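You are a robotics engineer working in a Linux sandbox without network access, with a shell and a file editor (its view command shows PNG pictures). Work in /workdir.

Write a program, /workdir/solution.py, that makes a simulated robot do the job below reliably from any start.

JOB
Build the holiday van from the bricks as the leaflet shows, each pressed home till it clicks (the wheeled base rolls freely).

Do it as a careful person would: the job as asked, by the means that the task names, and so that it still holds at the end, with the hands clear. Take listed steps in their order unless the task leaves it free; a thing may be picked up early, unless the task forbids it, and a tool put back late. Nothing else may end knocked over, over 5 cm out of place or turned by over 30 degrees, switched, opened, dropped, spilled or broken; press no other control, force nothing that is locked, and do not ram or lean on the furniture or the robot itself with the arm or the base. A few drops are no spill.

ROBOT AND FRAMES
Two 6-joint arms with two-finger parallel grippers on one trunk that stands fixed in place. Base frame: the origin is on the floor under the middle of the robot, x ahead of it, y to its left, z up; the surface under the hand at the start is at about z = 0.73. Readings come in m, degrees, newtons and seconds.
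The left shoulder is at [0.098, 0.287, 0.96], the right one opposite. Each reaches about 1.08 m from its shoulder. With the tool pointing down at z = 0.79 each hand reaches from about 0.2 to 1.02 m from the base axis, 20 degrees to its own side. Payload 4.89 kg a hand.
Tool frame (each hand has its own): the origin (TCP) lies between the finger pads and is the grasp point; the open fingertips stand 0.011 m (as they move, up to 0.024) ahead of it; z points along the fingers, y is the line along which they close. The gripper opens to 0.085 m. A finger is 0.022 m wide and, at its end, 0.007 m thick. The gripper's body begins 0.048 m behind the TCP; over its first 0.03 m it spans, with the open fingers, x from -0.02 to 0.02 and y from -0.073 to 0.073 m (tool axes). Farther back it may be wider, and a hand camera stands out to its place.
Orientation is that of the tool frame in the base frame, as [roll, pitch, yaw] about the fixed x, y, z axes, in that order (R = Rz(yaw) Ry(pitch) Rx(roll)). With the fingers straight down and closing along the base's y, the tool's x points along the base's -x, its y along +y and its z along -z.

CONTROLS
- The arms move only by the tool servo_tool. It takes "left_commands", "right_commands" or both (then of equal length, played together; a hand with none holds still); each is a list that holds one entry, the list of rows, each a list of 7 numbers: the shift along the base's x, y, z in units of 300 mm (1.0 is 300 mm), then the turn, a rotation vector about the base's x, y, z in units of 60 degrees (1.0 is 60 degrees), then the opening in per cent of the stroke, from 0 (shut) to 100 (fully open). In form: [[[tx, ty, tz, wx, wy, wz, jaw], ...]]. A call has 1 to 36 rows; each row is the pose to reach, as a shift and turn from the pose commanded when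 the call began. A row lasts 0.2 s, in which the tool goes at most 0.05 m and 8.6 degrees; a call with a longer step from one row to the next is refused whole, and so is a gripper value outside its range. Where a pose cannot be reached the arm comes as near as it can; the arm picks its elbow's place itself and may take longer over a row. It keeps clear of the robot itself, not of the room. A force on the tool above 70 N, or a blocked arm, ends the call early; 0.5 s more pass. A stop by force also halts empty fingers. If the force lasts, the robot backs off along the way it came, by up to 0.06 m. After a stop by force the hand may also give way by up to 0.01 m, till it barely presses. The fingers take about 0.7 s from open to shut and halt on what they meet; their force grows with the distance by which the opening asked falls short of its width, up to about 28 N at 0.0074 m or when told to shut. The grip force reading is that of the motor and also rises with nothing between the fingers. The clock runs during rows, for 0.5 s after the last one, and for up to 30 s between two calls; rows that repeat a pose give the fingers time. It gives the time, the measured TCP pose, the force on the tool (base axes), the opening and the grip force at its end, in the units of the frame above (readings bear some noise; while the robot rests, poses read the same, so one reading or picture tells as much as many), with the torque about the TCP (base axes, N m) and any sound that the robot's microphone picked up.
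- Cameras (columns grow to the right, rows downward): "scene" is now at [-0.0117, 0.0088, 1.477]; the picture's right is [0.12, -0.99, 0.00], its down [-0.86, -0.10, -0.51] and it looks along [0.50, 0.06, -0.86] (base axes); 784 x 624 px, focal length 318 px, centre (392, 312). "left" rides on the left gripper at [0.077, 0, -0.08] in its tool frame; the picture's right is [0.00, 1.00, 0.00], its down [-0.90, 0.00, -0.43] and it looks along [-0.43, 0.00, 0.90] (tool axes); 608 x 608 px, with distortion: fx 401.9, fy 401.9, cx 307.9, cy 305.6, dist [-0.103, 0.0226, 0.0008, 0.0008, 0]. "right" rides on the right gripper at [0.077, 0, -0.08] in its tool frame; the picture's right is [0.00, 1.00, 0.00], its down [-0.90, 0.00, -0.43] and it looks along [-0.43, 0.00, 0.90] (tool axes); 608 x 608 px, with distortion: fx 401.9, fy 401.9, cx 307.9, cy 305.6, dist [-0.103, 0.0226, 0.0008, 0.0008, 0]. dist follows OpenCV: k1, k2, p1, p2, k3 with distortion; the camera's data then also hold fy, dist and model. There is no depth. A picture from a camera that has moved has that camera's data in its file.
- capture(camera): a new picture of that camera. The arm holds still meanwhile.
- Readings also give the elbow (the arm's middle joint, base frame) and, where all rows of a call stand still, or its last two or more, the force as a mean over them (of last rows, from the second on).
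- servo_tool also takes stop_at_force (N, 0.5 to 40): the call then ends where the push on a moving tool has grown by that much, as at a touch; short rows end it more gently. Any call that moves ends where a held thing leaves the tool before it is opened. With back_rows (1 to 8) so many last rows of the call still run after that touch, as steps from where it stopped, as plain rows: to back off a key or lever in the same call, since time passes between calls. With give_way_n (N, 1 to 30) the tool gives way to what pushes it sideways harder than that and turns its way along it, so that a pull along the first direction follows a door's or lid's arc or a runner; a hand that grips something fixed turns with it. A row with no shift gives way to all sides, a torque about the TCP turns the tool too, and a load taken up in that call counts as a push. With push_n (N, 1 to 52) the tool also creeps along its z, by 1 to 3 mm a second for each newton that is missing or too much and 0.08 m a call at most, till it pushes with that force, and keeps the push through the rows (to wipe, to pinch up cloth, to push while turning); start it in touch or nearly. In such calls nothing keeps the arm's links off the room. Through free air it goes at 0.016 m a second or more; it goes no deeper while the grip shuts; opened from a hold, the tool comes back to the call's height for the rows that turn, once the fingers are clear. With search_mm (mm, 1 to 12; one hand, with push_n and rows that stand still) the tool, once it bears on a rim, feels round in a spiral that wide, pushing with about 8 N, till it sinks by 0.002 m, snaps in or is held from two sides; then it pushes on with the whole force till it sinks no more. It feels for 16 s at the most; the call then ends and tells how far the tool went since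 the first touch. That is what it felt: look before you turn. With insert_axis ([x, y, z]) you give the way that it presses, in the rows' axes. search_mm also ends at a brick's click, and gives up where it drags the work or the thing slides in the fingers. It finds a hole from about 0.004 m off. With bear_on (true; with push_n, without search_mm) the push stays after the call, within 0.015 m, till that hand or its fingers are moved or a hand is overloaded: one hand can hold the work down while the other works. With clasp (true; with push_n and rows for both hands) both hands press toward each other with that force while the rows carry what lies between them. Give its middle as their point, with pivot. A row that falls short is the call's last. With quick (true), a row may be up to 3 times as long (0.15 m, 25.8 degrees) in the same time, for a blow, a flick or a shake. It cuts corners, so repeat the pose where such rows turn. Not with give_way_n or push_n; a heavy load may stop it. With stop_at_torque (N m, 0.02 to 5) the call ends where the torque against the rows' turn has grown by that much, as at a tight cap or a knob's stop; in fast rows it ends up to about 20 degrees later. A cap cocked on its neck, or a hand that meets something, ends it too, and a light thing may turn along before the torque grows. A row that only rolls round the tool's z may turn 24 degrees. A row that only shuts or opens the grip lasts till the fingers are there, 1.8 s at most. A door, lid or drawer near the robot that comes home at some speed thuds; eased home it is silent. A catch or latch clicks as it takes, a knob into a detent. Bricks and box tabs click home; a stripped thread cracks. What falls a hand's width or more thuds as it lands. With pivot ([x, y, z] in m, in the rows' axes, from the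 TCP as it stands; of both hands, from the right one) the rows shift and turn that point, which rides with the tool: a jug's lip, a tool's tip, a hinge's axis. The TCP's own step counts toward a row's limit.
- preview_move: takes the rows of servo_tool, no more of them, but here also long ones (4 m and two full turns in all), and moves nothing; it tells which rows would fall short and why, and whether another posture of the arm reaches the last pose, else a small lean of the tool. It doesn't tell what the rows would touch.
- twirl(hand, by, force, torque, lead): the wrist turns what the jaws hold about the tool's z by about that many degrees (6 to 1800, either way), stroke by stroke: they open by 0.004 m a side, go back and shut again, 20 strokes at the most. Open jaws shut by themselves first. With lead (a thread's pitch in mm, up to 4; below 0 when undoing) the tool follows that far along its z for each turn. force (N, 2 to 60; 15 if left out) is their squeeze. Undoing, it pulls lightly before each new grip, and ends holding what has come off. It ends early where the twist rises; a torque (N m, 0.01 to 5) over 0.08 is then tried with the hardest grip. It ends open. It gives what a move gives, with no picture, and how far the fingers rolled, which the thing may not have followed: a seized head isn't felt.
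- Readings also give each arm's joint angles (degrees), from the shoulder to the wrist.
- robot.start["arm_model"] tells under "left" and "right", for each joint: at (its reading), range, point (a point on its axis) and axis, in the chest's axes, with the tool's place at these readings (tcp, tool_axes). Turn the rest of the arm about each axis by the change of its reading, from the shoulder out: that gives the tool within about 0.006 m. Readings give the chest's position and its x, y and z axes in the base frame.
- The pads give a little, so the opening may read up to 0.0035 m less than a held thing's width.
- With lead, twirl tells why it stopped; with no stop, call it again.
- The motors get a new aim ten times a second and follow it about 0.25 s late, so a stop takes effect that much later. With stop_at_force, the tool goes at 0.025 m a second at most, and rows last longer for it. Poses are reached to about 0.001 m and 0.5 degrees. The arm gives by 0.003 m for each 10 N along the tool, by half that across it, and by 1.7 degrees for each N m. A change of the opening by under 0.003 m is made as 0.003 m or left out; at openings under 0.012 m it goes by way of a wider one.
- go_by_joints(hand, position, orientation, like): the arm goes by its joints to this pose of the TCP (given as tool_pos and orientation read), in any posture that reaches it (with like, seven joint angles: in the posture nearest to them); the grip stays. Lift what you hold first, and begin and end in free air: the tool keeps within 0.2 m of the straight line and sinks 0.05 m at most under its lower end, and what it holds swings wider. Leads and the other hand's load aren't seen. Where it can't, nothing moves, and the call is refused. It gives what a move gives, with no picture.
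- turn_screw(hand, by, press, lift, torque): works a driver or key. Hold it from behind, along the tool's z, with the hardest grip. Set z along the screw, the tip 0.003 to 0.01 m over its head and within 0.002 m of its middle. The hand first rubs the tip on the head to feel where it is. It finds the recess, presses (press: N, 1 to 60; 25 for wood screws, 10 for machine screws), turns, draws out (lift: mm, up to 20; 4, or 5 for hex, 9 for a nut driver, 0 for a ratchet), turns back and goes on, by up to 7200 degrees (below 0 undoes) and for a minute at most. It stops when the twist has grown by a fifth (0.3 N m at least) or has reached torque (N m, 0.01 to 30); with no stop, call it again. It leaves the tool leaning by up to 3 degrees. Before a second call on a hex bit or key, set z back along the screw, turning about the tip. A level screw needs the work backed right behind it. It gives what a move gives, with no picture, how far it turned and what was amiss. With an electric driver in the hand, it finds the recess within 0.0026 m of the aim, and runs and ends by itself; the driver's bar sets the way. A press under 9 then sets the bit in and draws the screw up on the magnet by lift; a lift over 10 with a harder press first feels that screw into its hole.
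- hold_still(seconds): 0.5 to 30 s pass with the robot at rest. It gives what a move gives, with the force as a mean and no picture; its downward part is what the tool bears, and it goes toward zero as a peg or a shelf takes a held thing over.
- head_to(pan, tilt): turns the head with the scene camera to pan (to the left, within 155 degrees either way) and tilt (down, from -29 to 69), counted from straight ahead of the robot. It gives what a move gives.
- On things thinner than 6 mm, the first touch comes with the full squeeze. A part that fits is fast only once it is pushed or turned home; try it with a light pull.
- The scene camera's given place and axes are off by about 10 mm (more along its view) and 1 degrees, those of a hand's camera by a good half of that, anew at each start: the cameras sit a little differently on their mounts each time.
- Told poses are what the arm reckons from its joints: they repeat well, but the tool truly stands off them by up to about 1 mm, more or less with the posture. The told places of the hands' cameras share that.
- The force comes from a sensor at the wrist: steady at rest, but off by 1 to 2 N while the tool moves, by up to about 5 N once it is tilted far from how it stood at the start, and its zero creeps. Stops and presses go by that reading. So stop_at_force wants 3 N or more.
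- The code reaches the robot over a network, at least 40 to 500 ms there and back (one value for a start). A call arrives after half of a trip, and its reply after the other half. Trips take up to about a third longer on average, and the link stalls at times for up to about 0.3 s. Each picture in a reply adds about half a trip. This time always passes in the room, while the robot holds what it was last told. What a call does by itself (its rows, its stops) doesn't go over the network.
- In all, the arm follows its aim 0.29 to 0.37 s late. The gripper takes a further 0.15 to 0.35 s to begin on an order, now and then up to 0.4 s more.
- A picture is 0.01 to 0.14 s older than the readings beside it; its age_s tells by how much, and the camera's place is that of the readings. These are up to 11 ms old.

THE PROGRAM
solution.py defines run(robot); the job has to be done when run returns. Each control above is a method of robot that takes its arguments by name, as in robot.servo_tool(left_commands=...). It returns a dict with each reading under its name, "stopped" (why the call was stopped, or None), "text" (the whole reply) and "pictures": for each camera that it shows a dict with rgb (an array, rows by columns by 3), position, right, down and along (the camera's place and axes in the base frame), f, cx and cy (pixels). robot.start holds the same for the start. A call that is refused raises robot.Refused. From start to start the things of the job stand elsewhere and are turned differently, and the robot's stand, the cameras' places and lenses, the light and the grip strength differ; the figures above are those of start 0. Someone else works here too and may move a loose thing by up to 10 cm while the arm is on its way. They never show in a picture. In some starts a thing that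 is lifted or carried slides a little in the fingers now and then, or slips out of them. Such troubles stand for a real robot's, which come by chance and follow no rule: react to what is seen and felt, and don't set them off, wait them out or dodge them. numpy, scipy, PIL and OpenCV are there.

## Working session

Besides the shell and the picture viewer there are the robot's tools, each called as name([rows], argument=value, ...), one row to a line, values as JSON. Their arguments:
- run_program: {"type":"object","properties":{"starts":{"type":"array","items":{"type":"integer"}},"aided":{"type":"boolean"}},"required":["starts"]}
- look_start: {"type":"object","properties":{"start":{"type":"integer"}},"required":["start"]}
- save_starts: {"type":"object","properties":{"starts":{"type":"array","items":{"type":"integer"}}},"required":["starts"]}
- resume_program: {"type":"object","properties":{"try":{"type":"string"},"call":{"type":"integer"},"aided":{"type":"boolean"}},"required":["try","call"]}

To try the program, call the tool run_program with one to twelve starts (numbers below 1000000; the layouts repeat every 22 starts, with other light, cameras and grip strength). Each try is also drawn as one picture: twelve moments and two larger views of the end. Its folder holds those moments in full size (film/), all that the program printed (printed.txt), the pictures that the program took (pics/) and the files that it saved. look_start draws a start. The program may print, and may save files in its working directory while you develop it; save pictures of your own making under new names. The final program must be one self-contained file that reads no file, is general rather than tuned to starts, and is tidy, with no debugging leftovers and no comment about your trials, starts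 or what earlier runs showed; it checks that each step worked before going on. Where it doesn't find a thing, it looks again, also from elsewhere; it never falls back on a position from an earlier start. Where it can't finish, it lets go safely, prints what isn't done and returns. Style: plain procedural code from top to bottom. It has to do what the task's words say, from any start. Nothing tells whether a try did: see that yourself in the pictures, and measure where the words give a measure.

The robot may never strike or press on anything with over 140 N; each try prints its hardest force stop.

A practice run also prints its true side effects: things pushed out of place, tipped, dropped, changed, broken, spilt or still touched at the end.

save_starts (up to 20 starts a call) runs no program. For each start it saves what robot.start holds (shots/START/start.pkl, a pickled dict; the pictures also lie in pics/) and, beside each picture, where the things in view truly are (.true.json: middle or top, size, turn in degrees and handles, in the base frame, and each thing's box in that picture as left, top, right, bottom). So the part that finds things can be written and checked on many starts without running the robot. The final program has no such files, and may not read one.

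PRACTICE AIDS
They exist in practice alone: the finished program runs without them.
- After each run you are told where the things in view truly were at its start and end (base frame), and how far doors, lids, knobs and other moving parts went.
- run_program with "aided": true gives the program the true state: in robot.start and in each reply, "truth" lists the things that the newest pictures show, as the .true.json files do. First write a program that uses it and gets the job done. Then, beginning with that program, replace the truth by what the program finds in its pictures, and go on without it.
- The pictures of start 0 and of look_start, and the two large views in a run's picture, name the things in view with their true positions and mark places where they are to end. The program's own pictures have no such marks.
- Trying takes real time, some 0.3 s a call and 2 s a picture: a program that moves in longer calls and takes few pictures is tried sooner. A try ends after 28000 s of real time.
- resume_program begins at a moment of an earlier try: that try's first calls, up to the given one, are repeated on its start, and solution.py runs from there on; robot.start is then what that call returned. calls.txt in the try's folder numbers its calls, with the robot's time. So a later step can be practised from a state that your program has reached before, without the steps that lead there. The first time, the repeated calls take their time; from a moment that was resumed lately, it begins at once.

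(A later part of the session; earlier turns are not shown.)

```bash
cd /workdir; python3 -c "
import json,pickle
for i in range(22):
    seen={}
    for c in ['scene','left','right']:
        d=json.load(open(f'shots/{i}/pics/000_{c}.true.json'))
        for t in d['things']:
            if 'size' in t: seen[(t['name'],tuple(t['centre']))]=t
    print('==',i)
    for t in seen.values():
        if t['tilt']>0 or t['foot_top_z'][0]<0.74 or 'leaflet' in t['name'] or 'board' in t['name'] or not any(k in t['name'] for k in ['brick','plate','frame']): print('  ',t['name'],t['centre'],t['size'],t['yaw'],t['tilt'],t['foot_top_z'])
"
python3 - <<'E'
from PIL import Image
import os
os.chdir('/workdir')
for k in range(0,22,6):
    ims=[Image.open(f'shots/{i}/pics/000_scene.png').crop((170,110,650,430)).resize((720,480),Image.LANCZOS) for i in range(k,min(k+6,22))]
    M=Image.new('RGB',(1440,1440))
    for j,im in enumerate(ims): M.paste(im,((j%2)*720,(j//2)*480))
    M.save(f'pics/m{k}.png')
E
```

```text
== 0
   dark grey wheeled base [0.509, 0.111, 0.76] [0.128, 0.09, 0.036] -92.0 0 [0.742, 0.778]
   blue two-by-four brick [0.371, 0.44, 0.746] [0.064, 0.032, 0.023] 178.0 90 [0.73, 0.762]
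== 1
   dark grey wheeled base [0.668, 0.135, 0.76] [0.128, 0.09, 0.036] 88.0 0 [0.742, 0.778]
   blue two-by-four brick [0.599, 0.345, 0.746] [0.064, 0.032, 0.023] -178.0 90 [0.73, 0.762]
   blue two-by-four brick [0.419, 0.165, 0.749] [0.064, 0.032, 0.023] 109.0 18 [0.73, 0.768]
== 2
   dark grey wheeled base [0.653, 0.21, 0.76] [0.128, 0.09, 0.036] -46.0 0 [0.742, 0.778]
   blue two-by-four brick [0.58, -0.076, 0.742] [0.064, 0.032, 0.023] -45.0 0 [0.73, 0.753]
   blue two-by-four sloped brick [0.965, -0.2, 0.752] [0.032, 0.064, 0.023] 24.0 17 [0.73, 0.773]
   red two-by-two brick [0.895, -0.271, 0.75] [0.032, 0.032, 0.023] -91.0 25 [0.73, 0.77]
== 3
   dark grey wheeled base [0.667, 0.204, 0.76] [0.128, 0.09, 0.036] -45.0 0 [0.742, 0.778]
   blue two-by-four brick [0.291, 0.264, 0.747] [0.064, 0.032, 0.023] -126.0 26 [0.73, 0.765]
   red two-by-two brick [0.929, -0.263, 0.748] [0.032, 0.032, 0.023] -134.0 30 [0.73, 0.766]
   green round brick [0.826, -0.294, 0.748] [0.032, 0.032, 0.023] -21.0 36 [0.725, 0.771]
== 4
   dark grey wheeled base [0.516, 0.122, 0.76] [0.128, 0.09, 0.036] -90.0 0 [0.742, 0.778]
   blue two-by-four brick [0.368, 0.426, 0.752] [0.064, 0.032, 0.023] -64.0 19 [0.73, 0.775]
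   white one-by-three window frame [0.273, 0.392, 0.76] [0.048, 0.016, 0.043] -178.0 27 [0.73, 0.789]
   white one-by-three window frame [0.269, -0.03, 0.759] [0.048, 0.016, 0.043] 170.0 22 [0.73, 0.787]
== 5
   dark grey wheeled base [0.656, 0.125, 0.76] [0.128, 0.09, 0.036] -91.0 0 [0.742, 0.778]
== 6
   dark grey wheeled base [0.566, 0.072, 0.76] [0.128, 0.09, 0.036] -90.0 0 [0.742, 0.778]
   blue two-by-four brick [0.404, -0.445, 0.748] [0.064, 0.032, 0.023] -178.0 28 [0.73, 0.766]
   brick board [0.505, -0.03, 0.736] [0.8, 0.34, 0.012] -90.0 0 [0.73, 0.742]
== 7
   dark grey wheeled base [0.667, 0.199, 0.76] [0.128, 0.09, 0.036] -45.0 0 [0.742, 0.778]
   red two-by-two brick [0.96, -0.24, 0.749] [0.032, 0.032, 0.023] 93.0 21 [0.73, 0.768]
== 8
   dark grey wheeled base [0.561, 0.081, 0.76] [0.128, 0.09, 0.036] -91.0 0 [0.742, 0.778]
   blue two-by-four brick [0.327, 0.311, 0.753] [0.064, 0.032, 0.023] -36.0 19 [0.73, 0.775]
   white one-by-four window frame [0.319, 0.231, 0.76] [0.064, 0.016, 0.043] 149.0 19 [0.73, 0.791]
   white one-by-three window frame [0.318, -0.002, 0.76] [0.048, 0.016, 0.043] -14.0 26 [0.73, 0.79]
== 9
   dark grey wheeled base [0.566, 0.122, 0.76] [0.128, 0.09, 0.036] -90.0 0 [0.742, 0.778]
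   blue two-by-four brick [0.317, 0.145, 0.747] [0.064, 0.032, 0.023] -86.0 26 [0.73, 0.765]
== 10
   dark grey wheeled base [0.666, 0.072, 0.76] [0.128, 0.09, 0.036] -90.0 0 [0.742, 0.778]
   white one-by-three window frame [0.443, 0.39, 0.758] [0.048, 0.016, 0.043] -99.0 19 [0.73, 0.786]
== 11
   dark grey wheeled base [0.516, 0.022, 0.76] [0.128, 0.09, 0.036] -90.0 0 [0.742, 0.778]
   white one-by-three window frame [0.268, 0.23, 0.758] [0.048, 0.016, 0.043] 11.0 20 [0.73, 0.787]
   yellow two-by-two brick [0.27, 0.17, 0.749] [0.032, 0.032, 0.023] 64.0 22 [0.73, 0.767]
== 12
   dark grey wheeled base [0.666, 0.072, 0.76] [0.128, 0.09, 0.036] -90.0 0 [0.742, 0.778]
   white one-by-three window frame [0.484, 0.384, 0.759] [0.048, 0.016, 0.043] 84.0 25 [0.73, 0.789]
   yellow two-by-two brick [0.42, 0.303, 0.748] [0.032, 0.032, 0.023] -12.0 31 [0.73, 0.766]
== 13
   dark grey wheeled base [0.454, 0.025, 0.76] [0.128, 0.09, 0.036] -90.0 0 [0.742, 0.778]
   white one-by-three window frame [0.381, 0.346, 0.738] [0.048, 0.016, 0.043] 7.0 90 [0.73, 0.746]
   yellow two-by-two brick [0.306, 0.338, 0.747] [0.032, 0.032, 0.023] 90.0 25 [0.73, 0.764]
== 14
   dark grey wheeled base [0.616, 0.072, 0.76] [0.128, 0.09, 0.036] -90.0 0 [0.742, 0.778]
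   blue two-by-four brick [0.363, -0.162, 0.747] [0.064, 0.032, 0.023] 82.0 24 [0.73, 0.764]
   blue two-by-four brick [0.513, 0.383, 0.75] [0.064, 0.032, 0.023] -133.0 16 [0.73, 0.771]
   blue two-by-four sloped brick [0.378, -0.324, 0.752] [0.032, 0.064, 0.023] -80.0 18 [0.73, 0.774]
   brick board [0.555, -0.03, 0.736] [0.8, 0.34, 0.012] -90.0 0 [0.73, 0.742]
== 15
   dark grey wheeled base [0.608, 0.106, 0.76] [0.128, 0.09, 0.036] -90.0 0 [0.742, 0.778]
   blue two-by-four brick [0.478, 0.411, 0.751] [0.064, 0.032, 0.023] 102.0 17 [0.73, 0.773]
   white one-by-three window frame [0.425, 0.415, 0.759] [0.048, 0.016, 0.043] 75.0 23 [0.73, 0.789]
   yellow two-by-two brick [0.361, 0.031, 0.747] [0.032, 0.032, 0.023] 7.0 26 [0.73, 0.765]
== 16
   dark grey wheeled base [0.616, 0.122, 0.76] [0.128, 0.09, 0.036] -90.0 0 [0.742, 0.778]
   blue two-by-four brick [0.532, 0.425, 0.753] [0.064, 0.032, 0.023] 102.0 20 [0.73, 0.775]
== 17
   dark grey wheeled base [0.722, 0.211, 0.76] [0.128, 0.09, 0.036] -45.0 0 [0.742, 0.778]
   blue two-by-four brick [0.942, -0.295, 0.751] [0.064, 0.032, 0.023] 114.0 17 [0.73, 0.773]
   yellow two-by-two brick [0.585, 0.005, 0.749] [0.032, 0.032, 0.023] 94.0 23 [0.73, 0.769]
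== 18
   dark grey wheeled base [0.566, 0.022, 0.76] [0.128, 0.09, 0.036] -90.0 0 [0.742, 0.778]
   blue two-by-four brick [0.313, 0.216, 0.747] [0.064, 0.032, 0.023] 97.0 23 [0.73, 0.764]
   blue two-by-four brick [0.383, 0.338, 0.747] [0.064, 0.032, 0.023] 180.0 23 [0.73, 0.764]
   blue two-by-four brick [0.535, 0.328, 0.751] [0.064, 0.032, 0.023] 89.0 19 [0.73, 0.773]
   blue two-by-four brick [0.325, -0.28, 0.751] [0.064, 0.032, 0.023] -11.0 17 [0.73, 0.772]
   green round brick [0.325, -0.466, 0.748] [0.032, 0.032, 0.023] 89.0 28 [0.728, 0.768]
== 19
   dark grey wheeled base [0.667, 0.204, 0.76] [0.128, 0.09, 0.036] -45.0 0 [0.742, 0.778]
   blue two-by-four sloped brick [0.563, -0.064, 0.746] [0.032, 0.064, 0.023] -177.0 90 [0.73, 0.762]
   white three-by-four building plate [0.435, 0.401, 0.745] [0.064, 0.048, 0.011] -133.0 24 [0.73, 0.76]
== 20
   dark grey wheeled base [0.561, 0.118, 0.76] [0.128, 0.09, 0.036] -91.0 0 [0.742, 0.778]
   blue two-by-four brick [0.493, 0.431, 0.749] [0.064, 0.032, 0.023] 18.0 19 [0.73, 0.769]
   white one-by-three window frame [0.313, 0.406, 0.758] [0.048, 0.016, 0.043] -173.0 20 [0.73, 0.786]
   red two-by-two brick [0.456, -0.394, 0.75] [0.032, 0.032, 0.023] -136.0 25 [0.73, 0.77]
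== 21
   dark grey wheeled base [0.516, 0.072, 0.76] [0.128, 0.09, 0.036] -90.0 0 [0.742, 0.778]
   blue two-by-four brick [0.28, 0.249, 0.753] [0.064, 0.032, 0.023] -154.0 19 [0.73, 0.775]
   white one-by-three window frame [0.269, 0.181, 0.751] [0.048, 0.016, 0.043] -90.0 0 [0.73, 0.773]
   yellow two-by-two brick [0.343, 0.382, 0.749] [0.032, 0.032, 0.023] -32.0 23 [0.73, 0.769]
   van leaflet [0.779, 0.03, 0.863] [0.42, 0.193, 0.265] -99.0 0 [0.73, 0.995]
```

View /workdir/pics/m0.png

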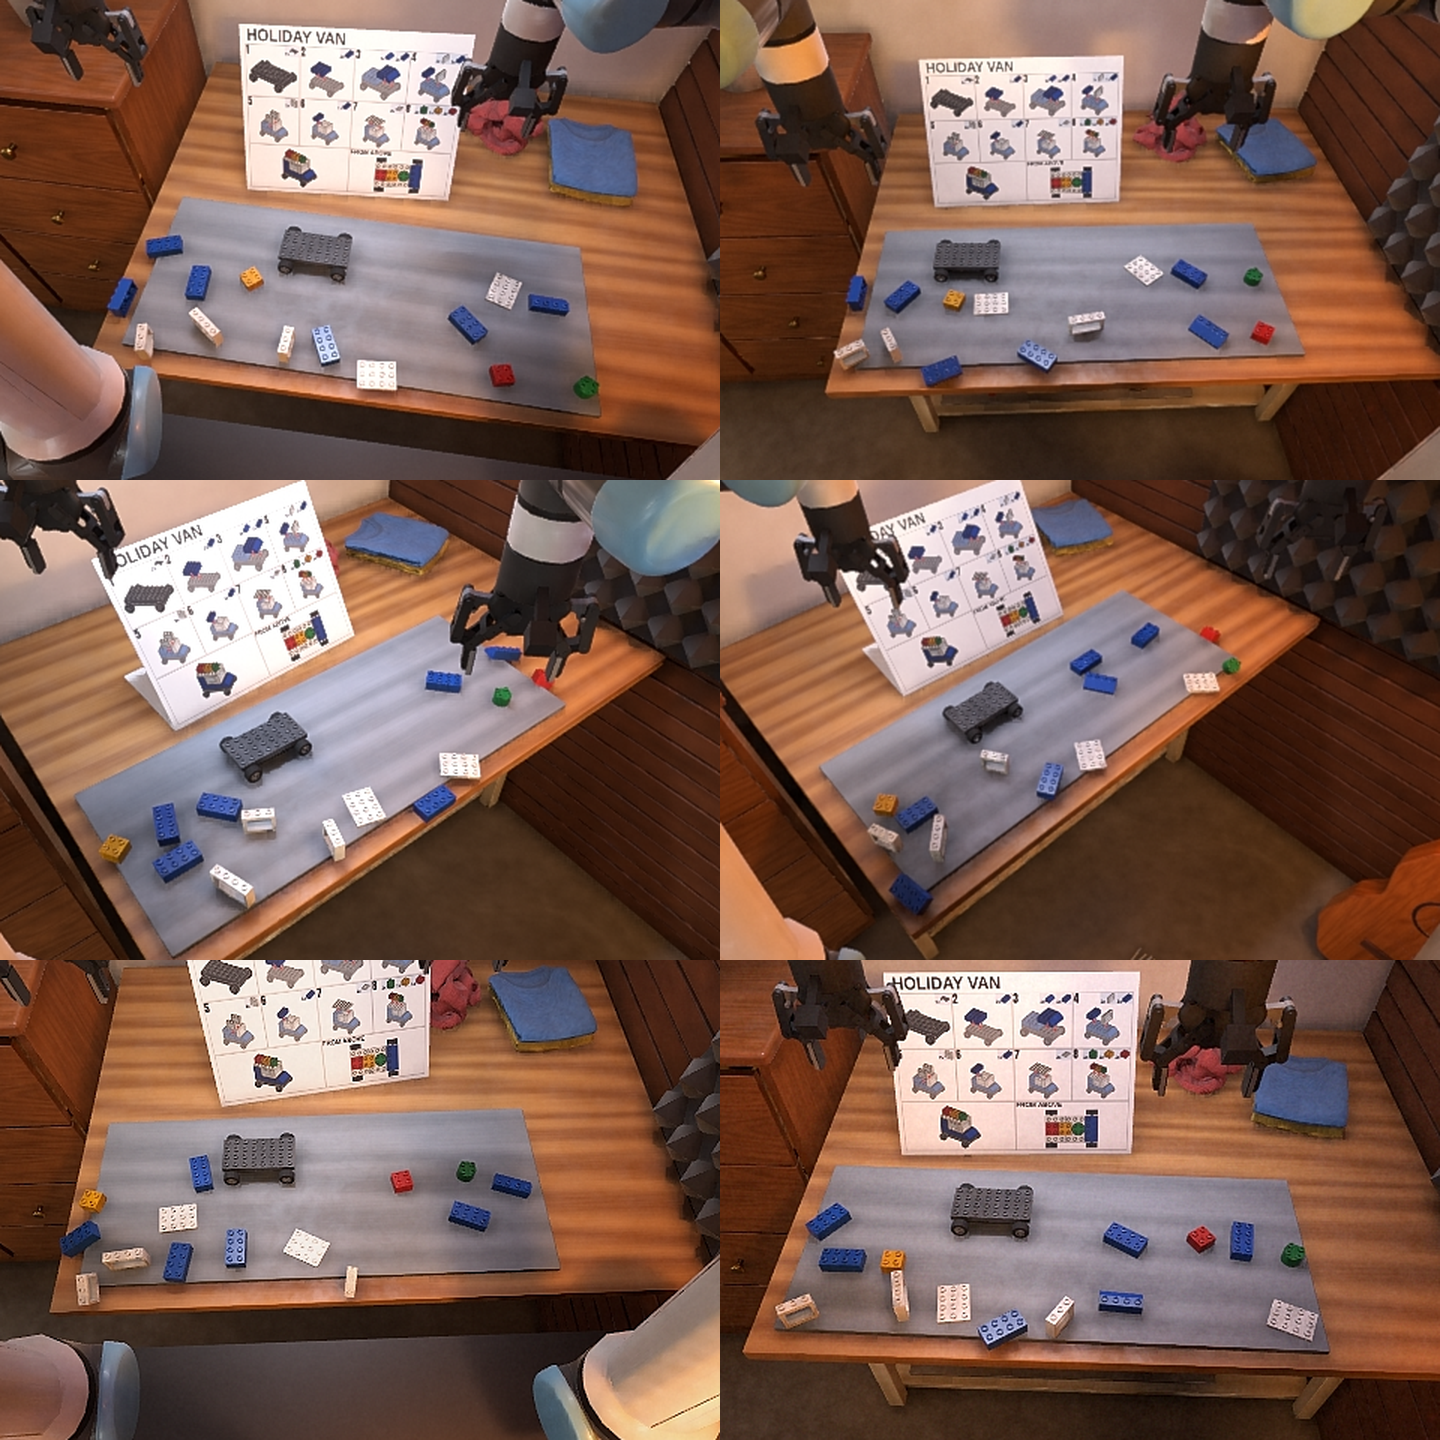

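```bash
cd /workdir; cat > solution.py <<'E'
import numpy as np, os, time
from scipy.spatial.transform import Rotation as Rot
from PIL import Image

def run(robot):
    print(os.getcwd(), os.listdir('.'), os.path.exists('/workdir/shots'), os.cpu_count())
    st = robot.start
    cur = {h: [np.array(st[h+'_tool_pos']), Rot.from_euler('xyz', st[h+'_orientation'], degrees=True)] for h in ('left','right')}
    def move(h, p, R, jaw=100):
        p0, R0 = cur[h]
        d = np.array(p)-p0; w = (R*R0.inv()).as_rotvec(degrees=True)
        n = int(max(1, np.ceil(np.linalg.norm(d)/0.04), np.ceil(np.linalg.norm(w)/8)))
        rows = [list(d*k/n/0.3)+list(w*k/n/60)+[jaw] for k in range(1,n+1)]
        r = robot.servo_tool(**{h+'_commands':[rows]})
        cur[h] = [np.array(p), R]
        return r
    D = Rot.from_euler('xyz',[180,0,180],degrees=True)
    R = Rot.from_euler('y',-30,degrees=True)*D
    r = move('right',[0.45,-0.35,1.05],D)
    print(r['text'], list(r['pictures']))
    r = move('left',[0.50,0.3,1.05],R)
    for y in (0.25,0.15,0.05,-0.03):
        for x,z in ((0.66,1.06),(0.63,0.99),(0.60,0.92)):
            r = move('left',[x,y,z],R)
            t=time.time()
            c = robot.capture(camera='left')
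            print(time.time()-t, c['time_s'], c['left_tool_pos'], c['stopped'])
    print(c['text'])
E
```

```text
(no output)
```

run_program(starts=[0])

```text
start 0: the program crashed; ended at 7 s after 4 calls; force stops 0; side effects: none; picture: runs/004_start0/film.png
truly, at the start (base frame, m): dark grey wheeled base middle [0.509, 0.111, 0.76], turned -92.0 degrees; blue two-by-four brick middle [0.324, 0.065, 0.754], turned -156.0 degrees; blue two-by-four brick middle [0.417, 0.311, 0.754], turned -177.0 degrees; blue two-by-four brick middle [0.371, 0.44, 0.746], turned 178.0 degrees; blue two-by-four sloped brick middle [0.462, -0.316, 0.754], turned -3.0 degrees; blue two-by-four brick middle [0.487, 0.397, 0.754], turned -71.0 degrees; white one-by-four window frame middle [0.327, 0.269, 0.763], turned 53.0 degrees; white one-by-three window frame middle [0.286, 0.364, 0.763], turned -167.0 degrees; white one-by-three window frame middle [0.314, 0.13, 0.763], turned -3.0 degrees; blue two-by-four brick middle [0.398, -0.172, 0.754], turned 44.0 degrees; white three-by-four building plate middle [0.286, -0.025, 0.747], turned -85.0 degrees; white three-by-four building plate middle [0.481, -0.239, 0.747], turned 159.0 degrees; red two-by-two brick middle [0.312, -0.227, 0.754], turned 103.0 degrees; yellow two-by-two brick middle [0.438, 0.218, 0.754], turned 42.0 degrees; green round brick middle [0.309, -0.361, 0.754], turned 147.0 degrees; toy wheel middle [0.548, 0.061, 0.756], turned to -0.0 degrees (shut 0.0, open 360.0)
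truly, at the end (base frame, m): dark grey wheeled base middle [0.509, 0.111, 0.76], turned -92.0 degrees; blue two-by-four brick middle [0.324, 0.065, 0.754], turned -156.0 degrees; blue two-by-four brick middle [0.417, 0.311, 0.754], turned -177.0 degrees; blue two-by-four brick middle [0.371, 0.44, 0.746], turned 178.0 degrees; blue two-by-four sloped brick middle [0.462, -0.316, 0.754], turned -3.0 degrees; blue two-by-four brick middle [0.487, 0.397, 0.754], turned -71.0 degrees; white one-by-four window frame middle [0.327, 0.269, 0.763], turned 53.0 degrees; white one-by-three window frame middle [0.286, 0.364, 0.763], turned -167.0 degrees; white one-by-three window frame middle [0.314, 0.13, 0.763], turned -3.0 degrees; blue two-by-four brick middle [0.398, -0.172, 0.754], turned 44.0 degrees; white three-by-four building plate middle [0.286, -0.025, 0.747], turned -85.0 degrees; white three-by-four building plate middle [0.481, -0.239, 0.747], turned 159.0 degrees; red two-by-two brick middle [0.312, -0.227, 0.754], turned 103.0 degrees; yellow two-by-two brick middle [0.438, 0.218, 0.754], turned 42.0 degrees; green round brick middle [0.309, -0.361, 0.754], turned 147.0 degrees; van leaflet middle [0.778, 0.078, 0.863], turned -86.0 degrees
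truly, parts that move: toy wheel turns from 0 (shut) to 360 (open) degrees: -0 at the start, -0 to -0 on the way, -0 at the end
/workdir/runs/004_start0 ['.link', 'solution.py', 'printed.txt', 'pics'] True 2
time_s: 2.3
left_tool_pos: [0.5826, 0.4287, 1.0419]
left_orientation: [-180.0, 0.0, 180.0]
left_wrist_force: [0.1, -0.2, -0.3]
left_torque: [0.04, 0.03, -0.01]
left_opening: 0.0853
left_grasp_force: 0.0
left_joint angles: [-15.8, 3.6, 0.0, 101.3, 104.8, 90.0, -15.9]
left_elbow: [0.0871, 0.4201, 1.3839]
right_tool_pos: [0.4503, -0.3499, 1.0498]
right_orientation: [179.8, 0.2, -180.0]
right_wrist_force: [0.3, 0.4, 0.1]
right_torque: [-0.07, 0.05, 0.01]
right_opening: 0.0853
right_grasp_force: 0.0
right_joint angles: [-9.7, -15.2, 0.0, 116.8, 101.7, 89.8, -9.7]
right_elbow: [-0.0491, -0.394, 1.37]
right joints allow a turn about the tool's z of: [180.0, -160.0]
chest position: [-0.0001, 0.0, 0.9601]
chest axes: [[1.0, -0.0001, 0.0], [0.0001, 1.0, 0.0], [0.0, 0.0, 1.0]]
head pan, tilt: [6.7, 59.6] []
Traceback (most recent call last):
  File "solution.py", line 27, in run
    print(time.time()-t, c['time_s'], c['left_tool_pos'], c['stopped'])
                         ~^^^^^^^^^^
KeyError: 'time_s'
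```

```bash
cd /workdir; sed -i "s/print(time.time()-t, c\['time_s'\], c\['left_tool_pos'\], c\['stopped'\])/print(time.time()-t, list(c), r['time_s'], r['left_tool_pos'], r['stopped'])/" solution.py
```

```text
(no output)
```

run_program(starts=[0])

```text
start 0: the program ran to its end; ended at 34 s after 26 calls; force stops 0; side effects: none; picture: runs/005_start0/film.png
truly, at the start (base frame, m): dark grey wheeled base middle [0.509, 0.111, 0.76], turned -92.0 degrees; blue two-by-four brick middle [0.324, 0.065, 0.754], turned -156.0 degrees; blue two-by-four brick middle [0.417, 0.311, 0.754], turned -177.0 degrees; blue two-by-four brick middle [0.371, 0.44, 0.746], turned 178.0 degrees; blue two-by-four sloped brick middle [0.462, -0.316, 0.754], turned -3.0 degrees; blue two-by-four brick middle [0.487, 0.397, 0.754], turned -71.0 degrees; white one-by-four window frame middle [0.327, 0.269, 0.763], turned 53.0 degrees; white one-by-three window frame middle [0.286, 0.364, 0.763], turned -167.0 degrees; white one-by-three window frame middle [0.314, 0.13, 0.763], turned -3.0 degrees; blue two-by-four brick middle [0.398, -0.172, 0.754], turned 44.0 degrees; white three-by-four building plate middle [0.286, -0.025, 0.747], turned -85.0 degrees; white three-by-four building plate middle [0.481, -0.239, 0.747], turned 159.0 degrees; red two-by-two brick middle [0.312, -0.227, 0.754], turned 103.0 degrees; yellow two-by-two brick middle [0.438, 0.218, 0.754], turned 42.0 degrees; green round brick middle [0.309, -0.361, 0.754], turned 147.0 degrees; toy wheel middle [0.548, 0.061, 0.756], turned to -0.0 degrees (shut 0.0, open 360.0)
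truly, at the end (base frame, m): dark grey wheeled base middle [0.509, 0.111, 0.76], turned -92.0 degrees; blue two-by-four brick middle [0.324, 0.065, 0.754], turned -156.0 degrees; blue two-by-four brick middle [0.417, 0.311, 0.754], turned -177.0 degrees; blue two-by-four brick middle [0.371, 0.44, 0.746], turned 178.0 degrees; blue two-by-four sloped brick middle [0.462, -0.316, 0.754], turned -3.0 degrees; blue two-by-four brick middle [0.487, 0.397, 0.754], turned -71.0 degrees; white one-by-four window frame middle [0.327, 0.269, 0.763], turned 53.0 degrees; white one-by-three window frame middle [0.286, 0.364, 0.763], turned -167.0 degrees; white one-by-three window frame middle [0.314, 0.13, 0.763], turned -3.0 degrees; blue two-by-four brick middle [0.398, -0.172, 0.754], turned 44.0 degrees; white three-by-four building plate middle [0.286, -0.025, 0.747], turned -85.0 degrees; white three-by-four building plate middle [0.481, -0.239, 0.747], turned 159.0 degrees; red two-by-two brick middle [0.312, -0.227, 0.754], turned 103.0 degrees; yellow two-by-two brick middle [0.438, 0.218, 0.754], turned 42.0 degrees; green round brick middle [0.309, -0.361, 0.754], turned 147.0 degrees; toy wheel middle [0.548, 0.061, 0.756], turned to -0.0 degrees (shut 0.0, open 360.0)
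truly, parts that move: toy wheel turns from 0 (shut) to 360 (open) degrees: -0 at the start, -0 to -0 on the way, -0 at the end
/workdir/runs/005_start0 ['.link', 'solution.py', 'printed.txt', 'pics'] True 2
time_s: 2.3
left_tool_pos: [0.5827, 0.4287, 1.0419]
left_orientation: [-180.0, 0.0, 180.0]
left_wrist_force: [0.0, -0.6, 0.1]
left_torque: [0.09, 0.0, 0.0]
left_opening: 0.0853
left_grasp_force: 0.0
left_joint angles: [-15.8, 3.6, 0.0, 101.3, 104.8, 90.0, -15.9]
left_elbow: [0.0871, 0.4201, 1.3839]
right_tool_pos: [0.45, -0.35, 1.0502]
right_orientation: [179.8, 0.2, -180.0]
right_wrist_force: [0.3, 0.4, -0.1]
right_torque: [-0.07, 0.04, 0.0]
right_opening: 0.0853
right_grasp_force: 0.0
right_joint angles: [-9.7, -15.3, 0.0, 116.8, 101.6, 89.8, -9.7]
right_elbow: [-0.0491, -0.394, 1.37]
right joints allow a turn about the tool's z of: [180.0, -160.0]
chest position: [-0.0002, 0.0, 0.9601]
chest axes: [[1.0, -0.0001, 0.0], [0.0001, 1.0, 0.0], [0.0, 0.0, 1.0]]
head pan, tilt: [6.7, 59.6] []
1.2599260807037354 ['stopped', 'text', 'taken', 'pictures'] 6.3 [0.6599, 0.2504, 1.0596] None
1.0036768913269043 ['stopped', 'text', 'taken', 'pictures'] 8.5 [0.6292, 0.2502, 0.9898] None
0.987541913986206 ['stopped', 'text', 'taken', 'pictures'] 10.7 [0.5999, 0.2506, 0.9199] None
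1.2312400341033936 ['stopped', 'text', 'taken', 'pictures'] 13.4 [0.6598, 0.1503, 1.0603] None
1.0794684886932373 ['stopped', 'text', 'taken', 'pictures'] 15.7 [0.6302, 0.1507, 0.99] None
0.9443867206573486 ['stopped', 'text', 'taken', 'pictures'] 18.0 [0.6, 0.1501, 0.9204] None
0.9926204681396484 ['stopped', 'text', 'taken', 'pictures'] 20.8 [0.6596, 0.0503, 1.06] None
1.0422468185424805 ['stopped', 'text', 'taken', 'pictures'] 23.1 [0.6297, 0.0507, 0.9898] None
1.229400634765625 ['stopped', 'text', 'taken', 'pictures'] 25.4 [0.5998, 0.0505, 0.9199] None
1.203618049621582 ['stopped', 'text', 'taken', 'pictures'] 28.4 [0.6602, -0.0298, 1.0597] None
1.3339059352874756 ['stopped', 'text', 'taken', 'pictures'] 30.7 [0.6298, -0.0299, 0.9905] None
1.1210784912109375 ['stopped', 'text', 'taken', 'pictures'] 32.9 [0.5998, -0.0292, 0.9199] None
taken
```

```bash
cd /workdir; ls runs/005_start0 runs/005_start0/pics; cat runs/005_start0/calls.txt | head -5; python3 - <<'E'
from PIL import Image
import glob
fs=sorted(glob.glob('/workdir/runs/005_start0/pics/*left.png'))
fs=fs[-12:]
M=Image.new('RGB',(4*400,3*400))
for j,f in enumerate(fs): M.paste(Image.open(f).rotate(180).resize((400,400)),((j//3)*400,(j%3)*400))
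M.save('/workdir/pics/leaf.png')
E
```

```text
runs/005_start0:
calls.txt
film
film.png
pics
printed.txt
solution.py

runs/005_start0/pics:
000_left.json
000_left.png
000_right.json
000_right.png
000_scene.json
000_scene.png
005_left.json
005_left.png
007_left.json
007_left.png
009_left.json
009_left.png
012_left.json
012_left.png
014_left.json
014_left.png
016_left.json
016_left.png
019_left.json
019_left.png
021_left.json
021_left.png
024_left.json
024_left.png
026_left.json
026_left.png
029_left.json
029_left.png
031_left.json
031_left.png
1 2.3 s servo_tool
2 4.2 s servo_tool
3 6.3 s servo_tool
4 6.8 s capture
5 8.5 s servo_tool
```

View /workdir/pics/leaf.png

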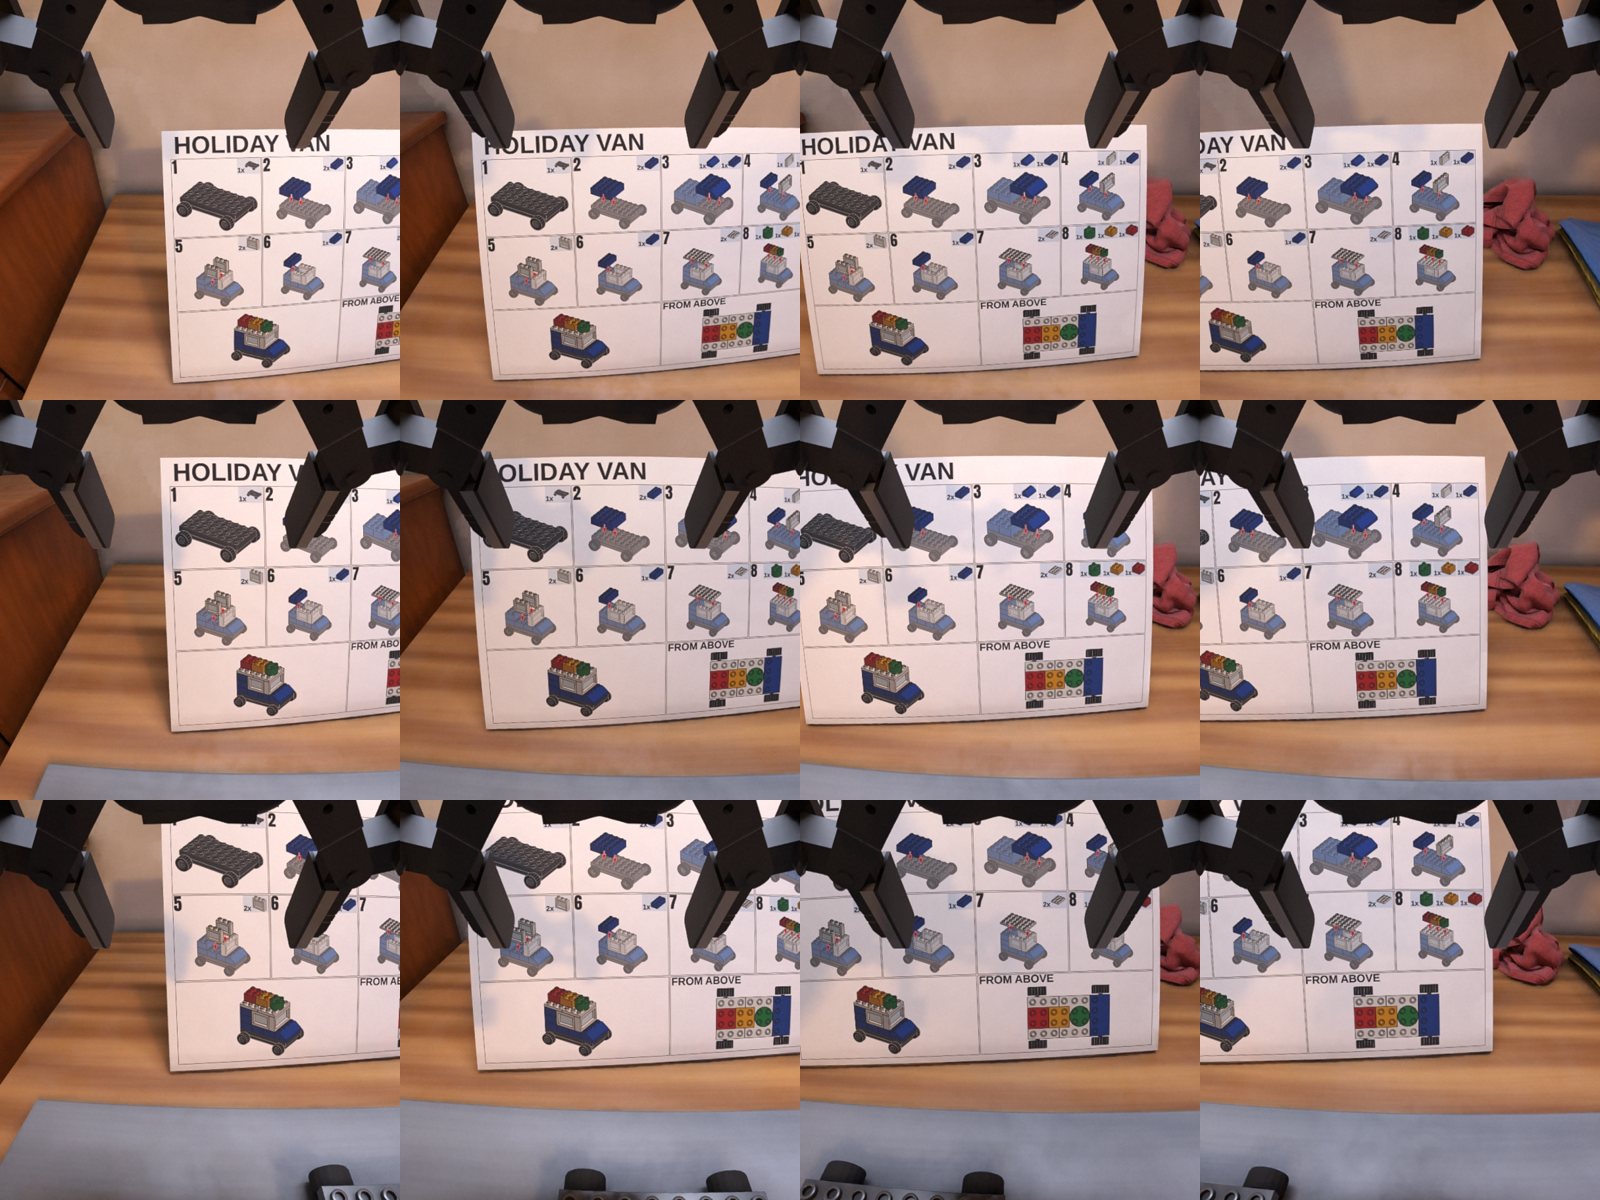

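```bash
cd /workdir; python3 - <<'E'
s=open('solution.py').read()
i=s.index("    R = Rot.from_euler('y',-30")
s=s[:i]+'''    R = Rot.from_euler('y',-45,degrees=True)*D
    r = move('right',[0.45,-0.35,1.05],D)
    r = move('left',[0.55,0.3,1.05],R)
    for x,z in ((0.738,0.975),(0.711,0.90),(0.69,0.85)):
        ys=(0.225,0.125,0.025,-0.075)
        r = move('left',[x-0.05,ys[0],z],R)
        for y in ys:
            r = move('left',[x-(y-0.078)*0.07,y,z],R)
            c = robot.capture(camera='left')
            print(r['left_tool_pos'], r['stopped'])
        r = move('left',[x-0.06,y,z],R)
'''
open('solution.py','w').write(s)
E
```

```text
(no output)
```

run_program(starts=[0])

```text
start 0: the program ran to its end; ended at 45 s after 32 calls; force stops 0; side effects: none; picture: runs/006_start0/film.png
truly, at the start (base frame, m): dark grey wheeled base middle [0.509, 0.111, 0.76], turned -92.0 degrees; blue two-by-four brick middle [0.324, 0.065, 0.754], turned -156.0 degrees; blue two-by-four brick middle [0.417, 0.311, 0.754], turned -177.0 degrees; blue two-by-four brick middle [0.371, 0.44, 0.746], turned 178.0 degrees; blue two-by-four sloped brick middle [0.462, -0.316, 0.754], turned -3.0 degrees; blue two-by-four brick middle [0.487, 0.397, 0.754], turned -71.0 degrees; white one-by-four window frame middle [0.327, 0.269, 0.763], turned 53.0 degrees; white one-by-three window frame middle [0.286, 0.364, 0.763], turned -167.0 degrees; white one-by-three window frame middle [0.314, 0.13, 0.763], turned -3.0 degrees; blue two-by-four brick middle [0.398, -0.172, 0.754], turned 44.0 degrees; white three-by-four building plate middle [0.286, -0.025, 0.747], turned -85.0 degrees; white three-by-four building plate middle [0.481, -0.239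, 0.747], turned 159.0 degrees; red two-by-two brick middle [0.312, -0.227, 0.754], turned 103.0 degrees; yellow two-by-two brick middle [0.438, 0.218, 0.754], turned 42.0 degrees; green round brick middle [0.309, -0.361, 0.754], turned 147.0 degrees; toy wheel middle [0.548, 0.061, 0.756], turned to -0.0 degrees (shut 0.0, open 360.0)
truly, at the end (base frame, m): dark grey wheeled base middle [0.509, 0.111, 0.76], turned -92.0 degrees; blue two-by-four brick middle [0.324, 0.065, 0.754], turned -156.0 degrees; blue two-by-four sloped brick middle [0.462, -0.316, 0.754], turned -3.0 degrees; white one-by-four window frame middle [0.327, 0.269, 0.763], turned 53.0 degrees; white one-by-three window frame middle [0.314, 0.13, 0.763], turned -3.0 degrees; blue two-by-four brick middle [0.398, -0.172, 0.754], turned 44.0 degrees; white three-by-four building plate middle [0.286, -0.025, 0.747], turned -85.0 degrees; white three-by-four building plate middle [0.481, -0.239, 0.747], turned 159.0 degrees; red two-by-two brick middle [0.312, -0.227, 0.754], turned 103.0 degrees; green round brick middle [0.309, -0.361, 0.754], turned 147.0 degrees; van leaflet middle [0.778, 0.078, 0.863], turned -86.0 degrees; brick board middle [0.446, 0.01, 0.736], turned -91.0 degrees; toy wheel middle [0.467, 0.063, 0.756], turned to -0.0 degrees (shut 0.0, open 360.0); toy wheel middle [0.47, 0.161, 0.756], turned to -0.0 degrees (shut 0.0, open 360.0); red t-shirt middle [0.969, -0.267, 0.761], its own corners (two of the hem, then the upper outer ends) [[0.946, -0.296, 0.731], [0.954, -0.233, 0.731], [0.945, -0.18, 0.731], [1.007, -0.306, 0.731]], the middle of its top edge [0.981, -0.245, 0.788], 20% lying open; folded blue t-shirt middle [0.851, -0.438, 0.761], turned -95.0 degrees
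truly, parts that move: toy wheel turns from 0 (shut) to 360 (open) degrees: -0 at the start, -0 to -0 on the way, -0 at the end; toy wheel turns from 0 (shut) to 360 (open) degrees: -0 at the start, -0 to -0 on the way, -0 at the end; toy wheel turns from 0 (shut) to 360 (open) degrees: -0 at the start, -0 to -0 on the way, -0 at the end
/workdir/runs/006_start0 ['.link', 'solution.py', 'printed.txt', 'pics'] True 2
[0.7275, 0.2251, 0.9749] None
[0.7342, 0.1247, 0.9752] None
[0.7418, 0.025, 0.9751] None
[0.7488, -0.0745, 0.9751] None
[0.701, 0.2248, 0.8998] None
[0.7075, 0.125, 0.9] None
[0.7149, 0.0248, 0.9] None
[0.7216, -0.0747, 0.9003] None
[0.6795, 0.2249, 0.8498] None
[0.6864, 0.1252, 0.85] None
[0.6937, 0.0248, 0.8504] None
[0.7008, -0.075, 0.8503] None
```

```bash
cd /workdir; python3 - <<'E'
from PIL import Image
import glob
fs=sorted(glob.glob('/workdir/runs/006_start0/pics/*left.png'))
fs=fs[-12:]
for r in range(2):
    M=Image.new('RGB',(1600,1500))
    for j,f in enumerate(fs[r*4:r*4+4]): M.paste(Image.open(f).rotate(180).crop((140,140,470,450)).resize((800,750),Image.LANCZOS),((j%2)*800,(j//2)*750))
    M.save(f'/workdir/pics/leaf{r}.png')
M=Image.new('RGB',(1600,800))
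for j,f in enumerate([fs[9],fs[11]]): M.paste(Image.open(f).rotate(180).crop((0,200,408,608)).resize((800,800),Image.LANCZOS),((j%2)*800,0))
M.save('/workdir/pics/leaf2.png')
E
```

```text
(no output)
```

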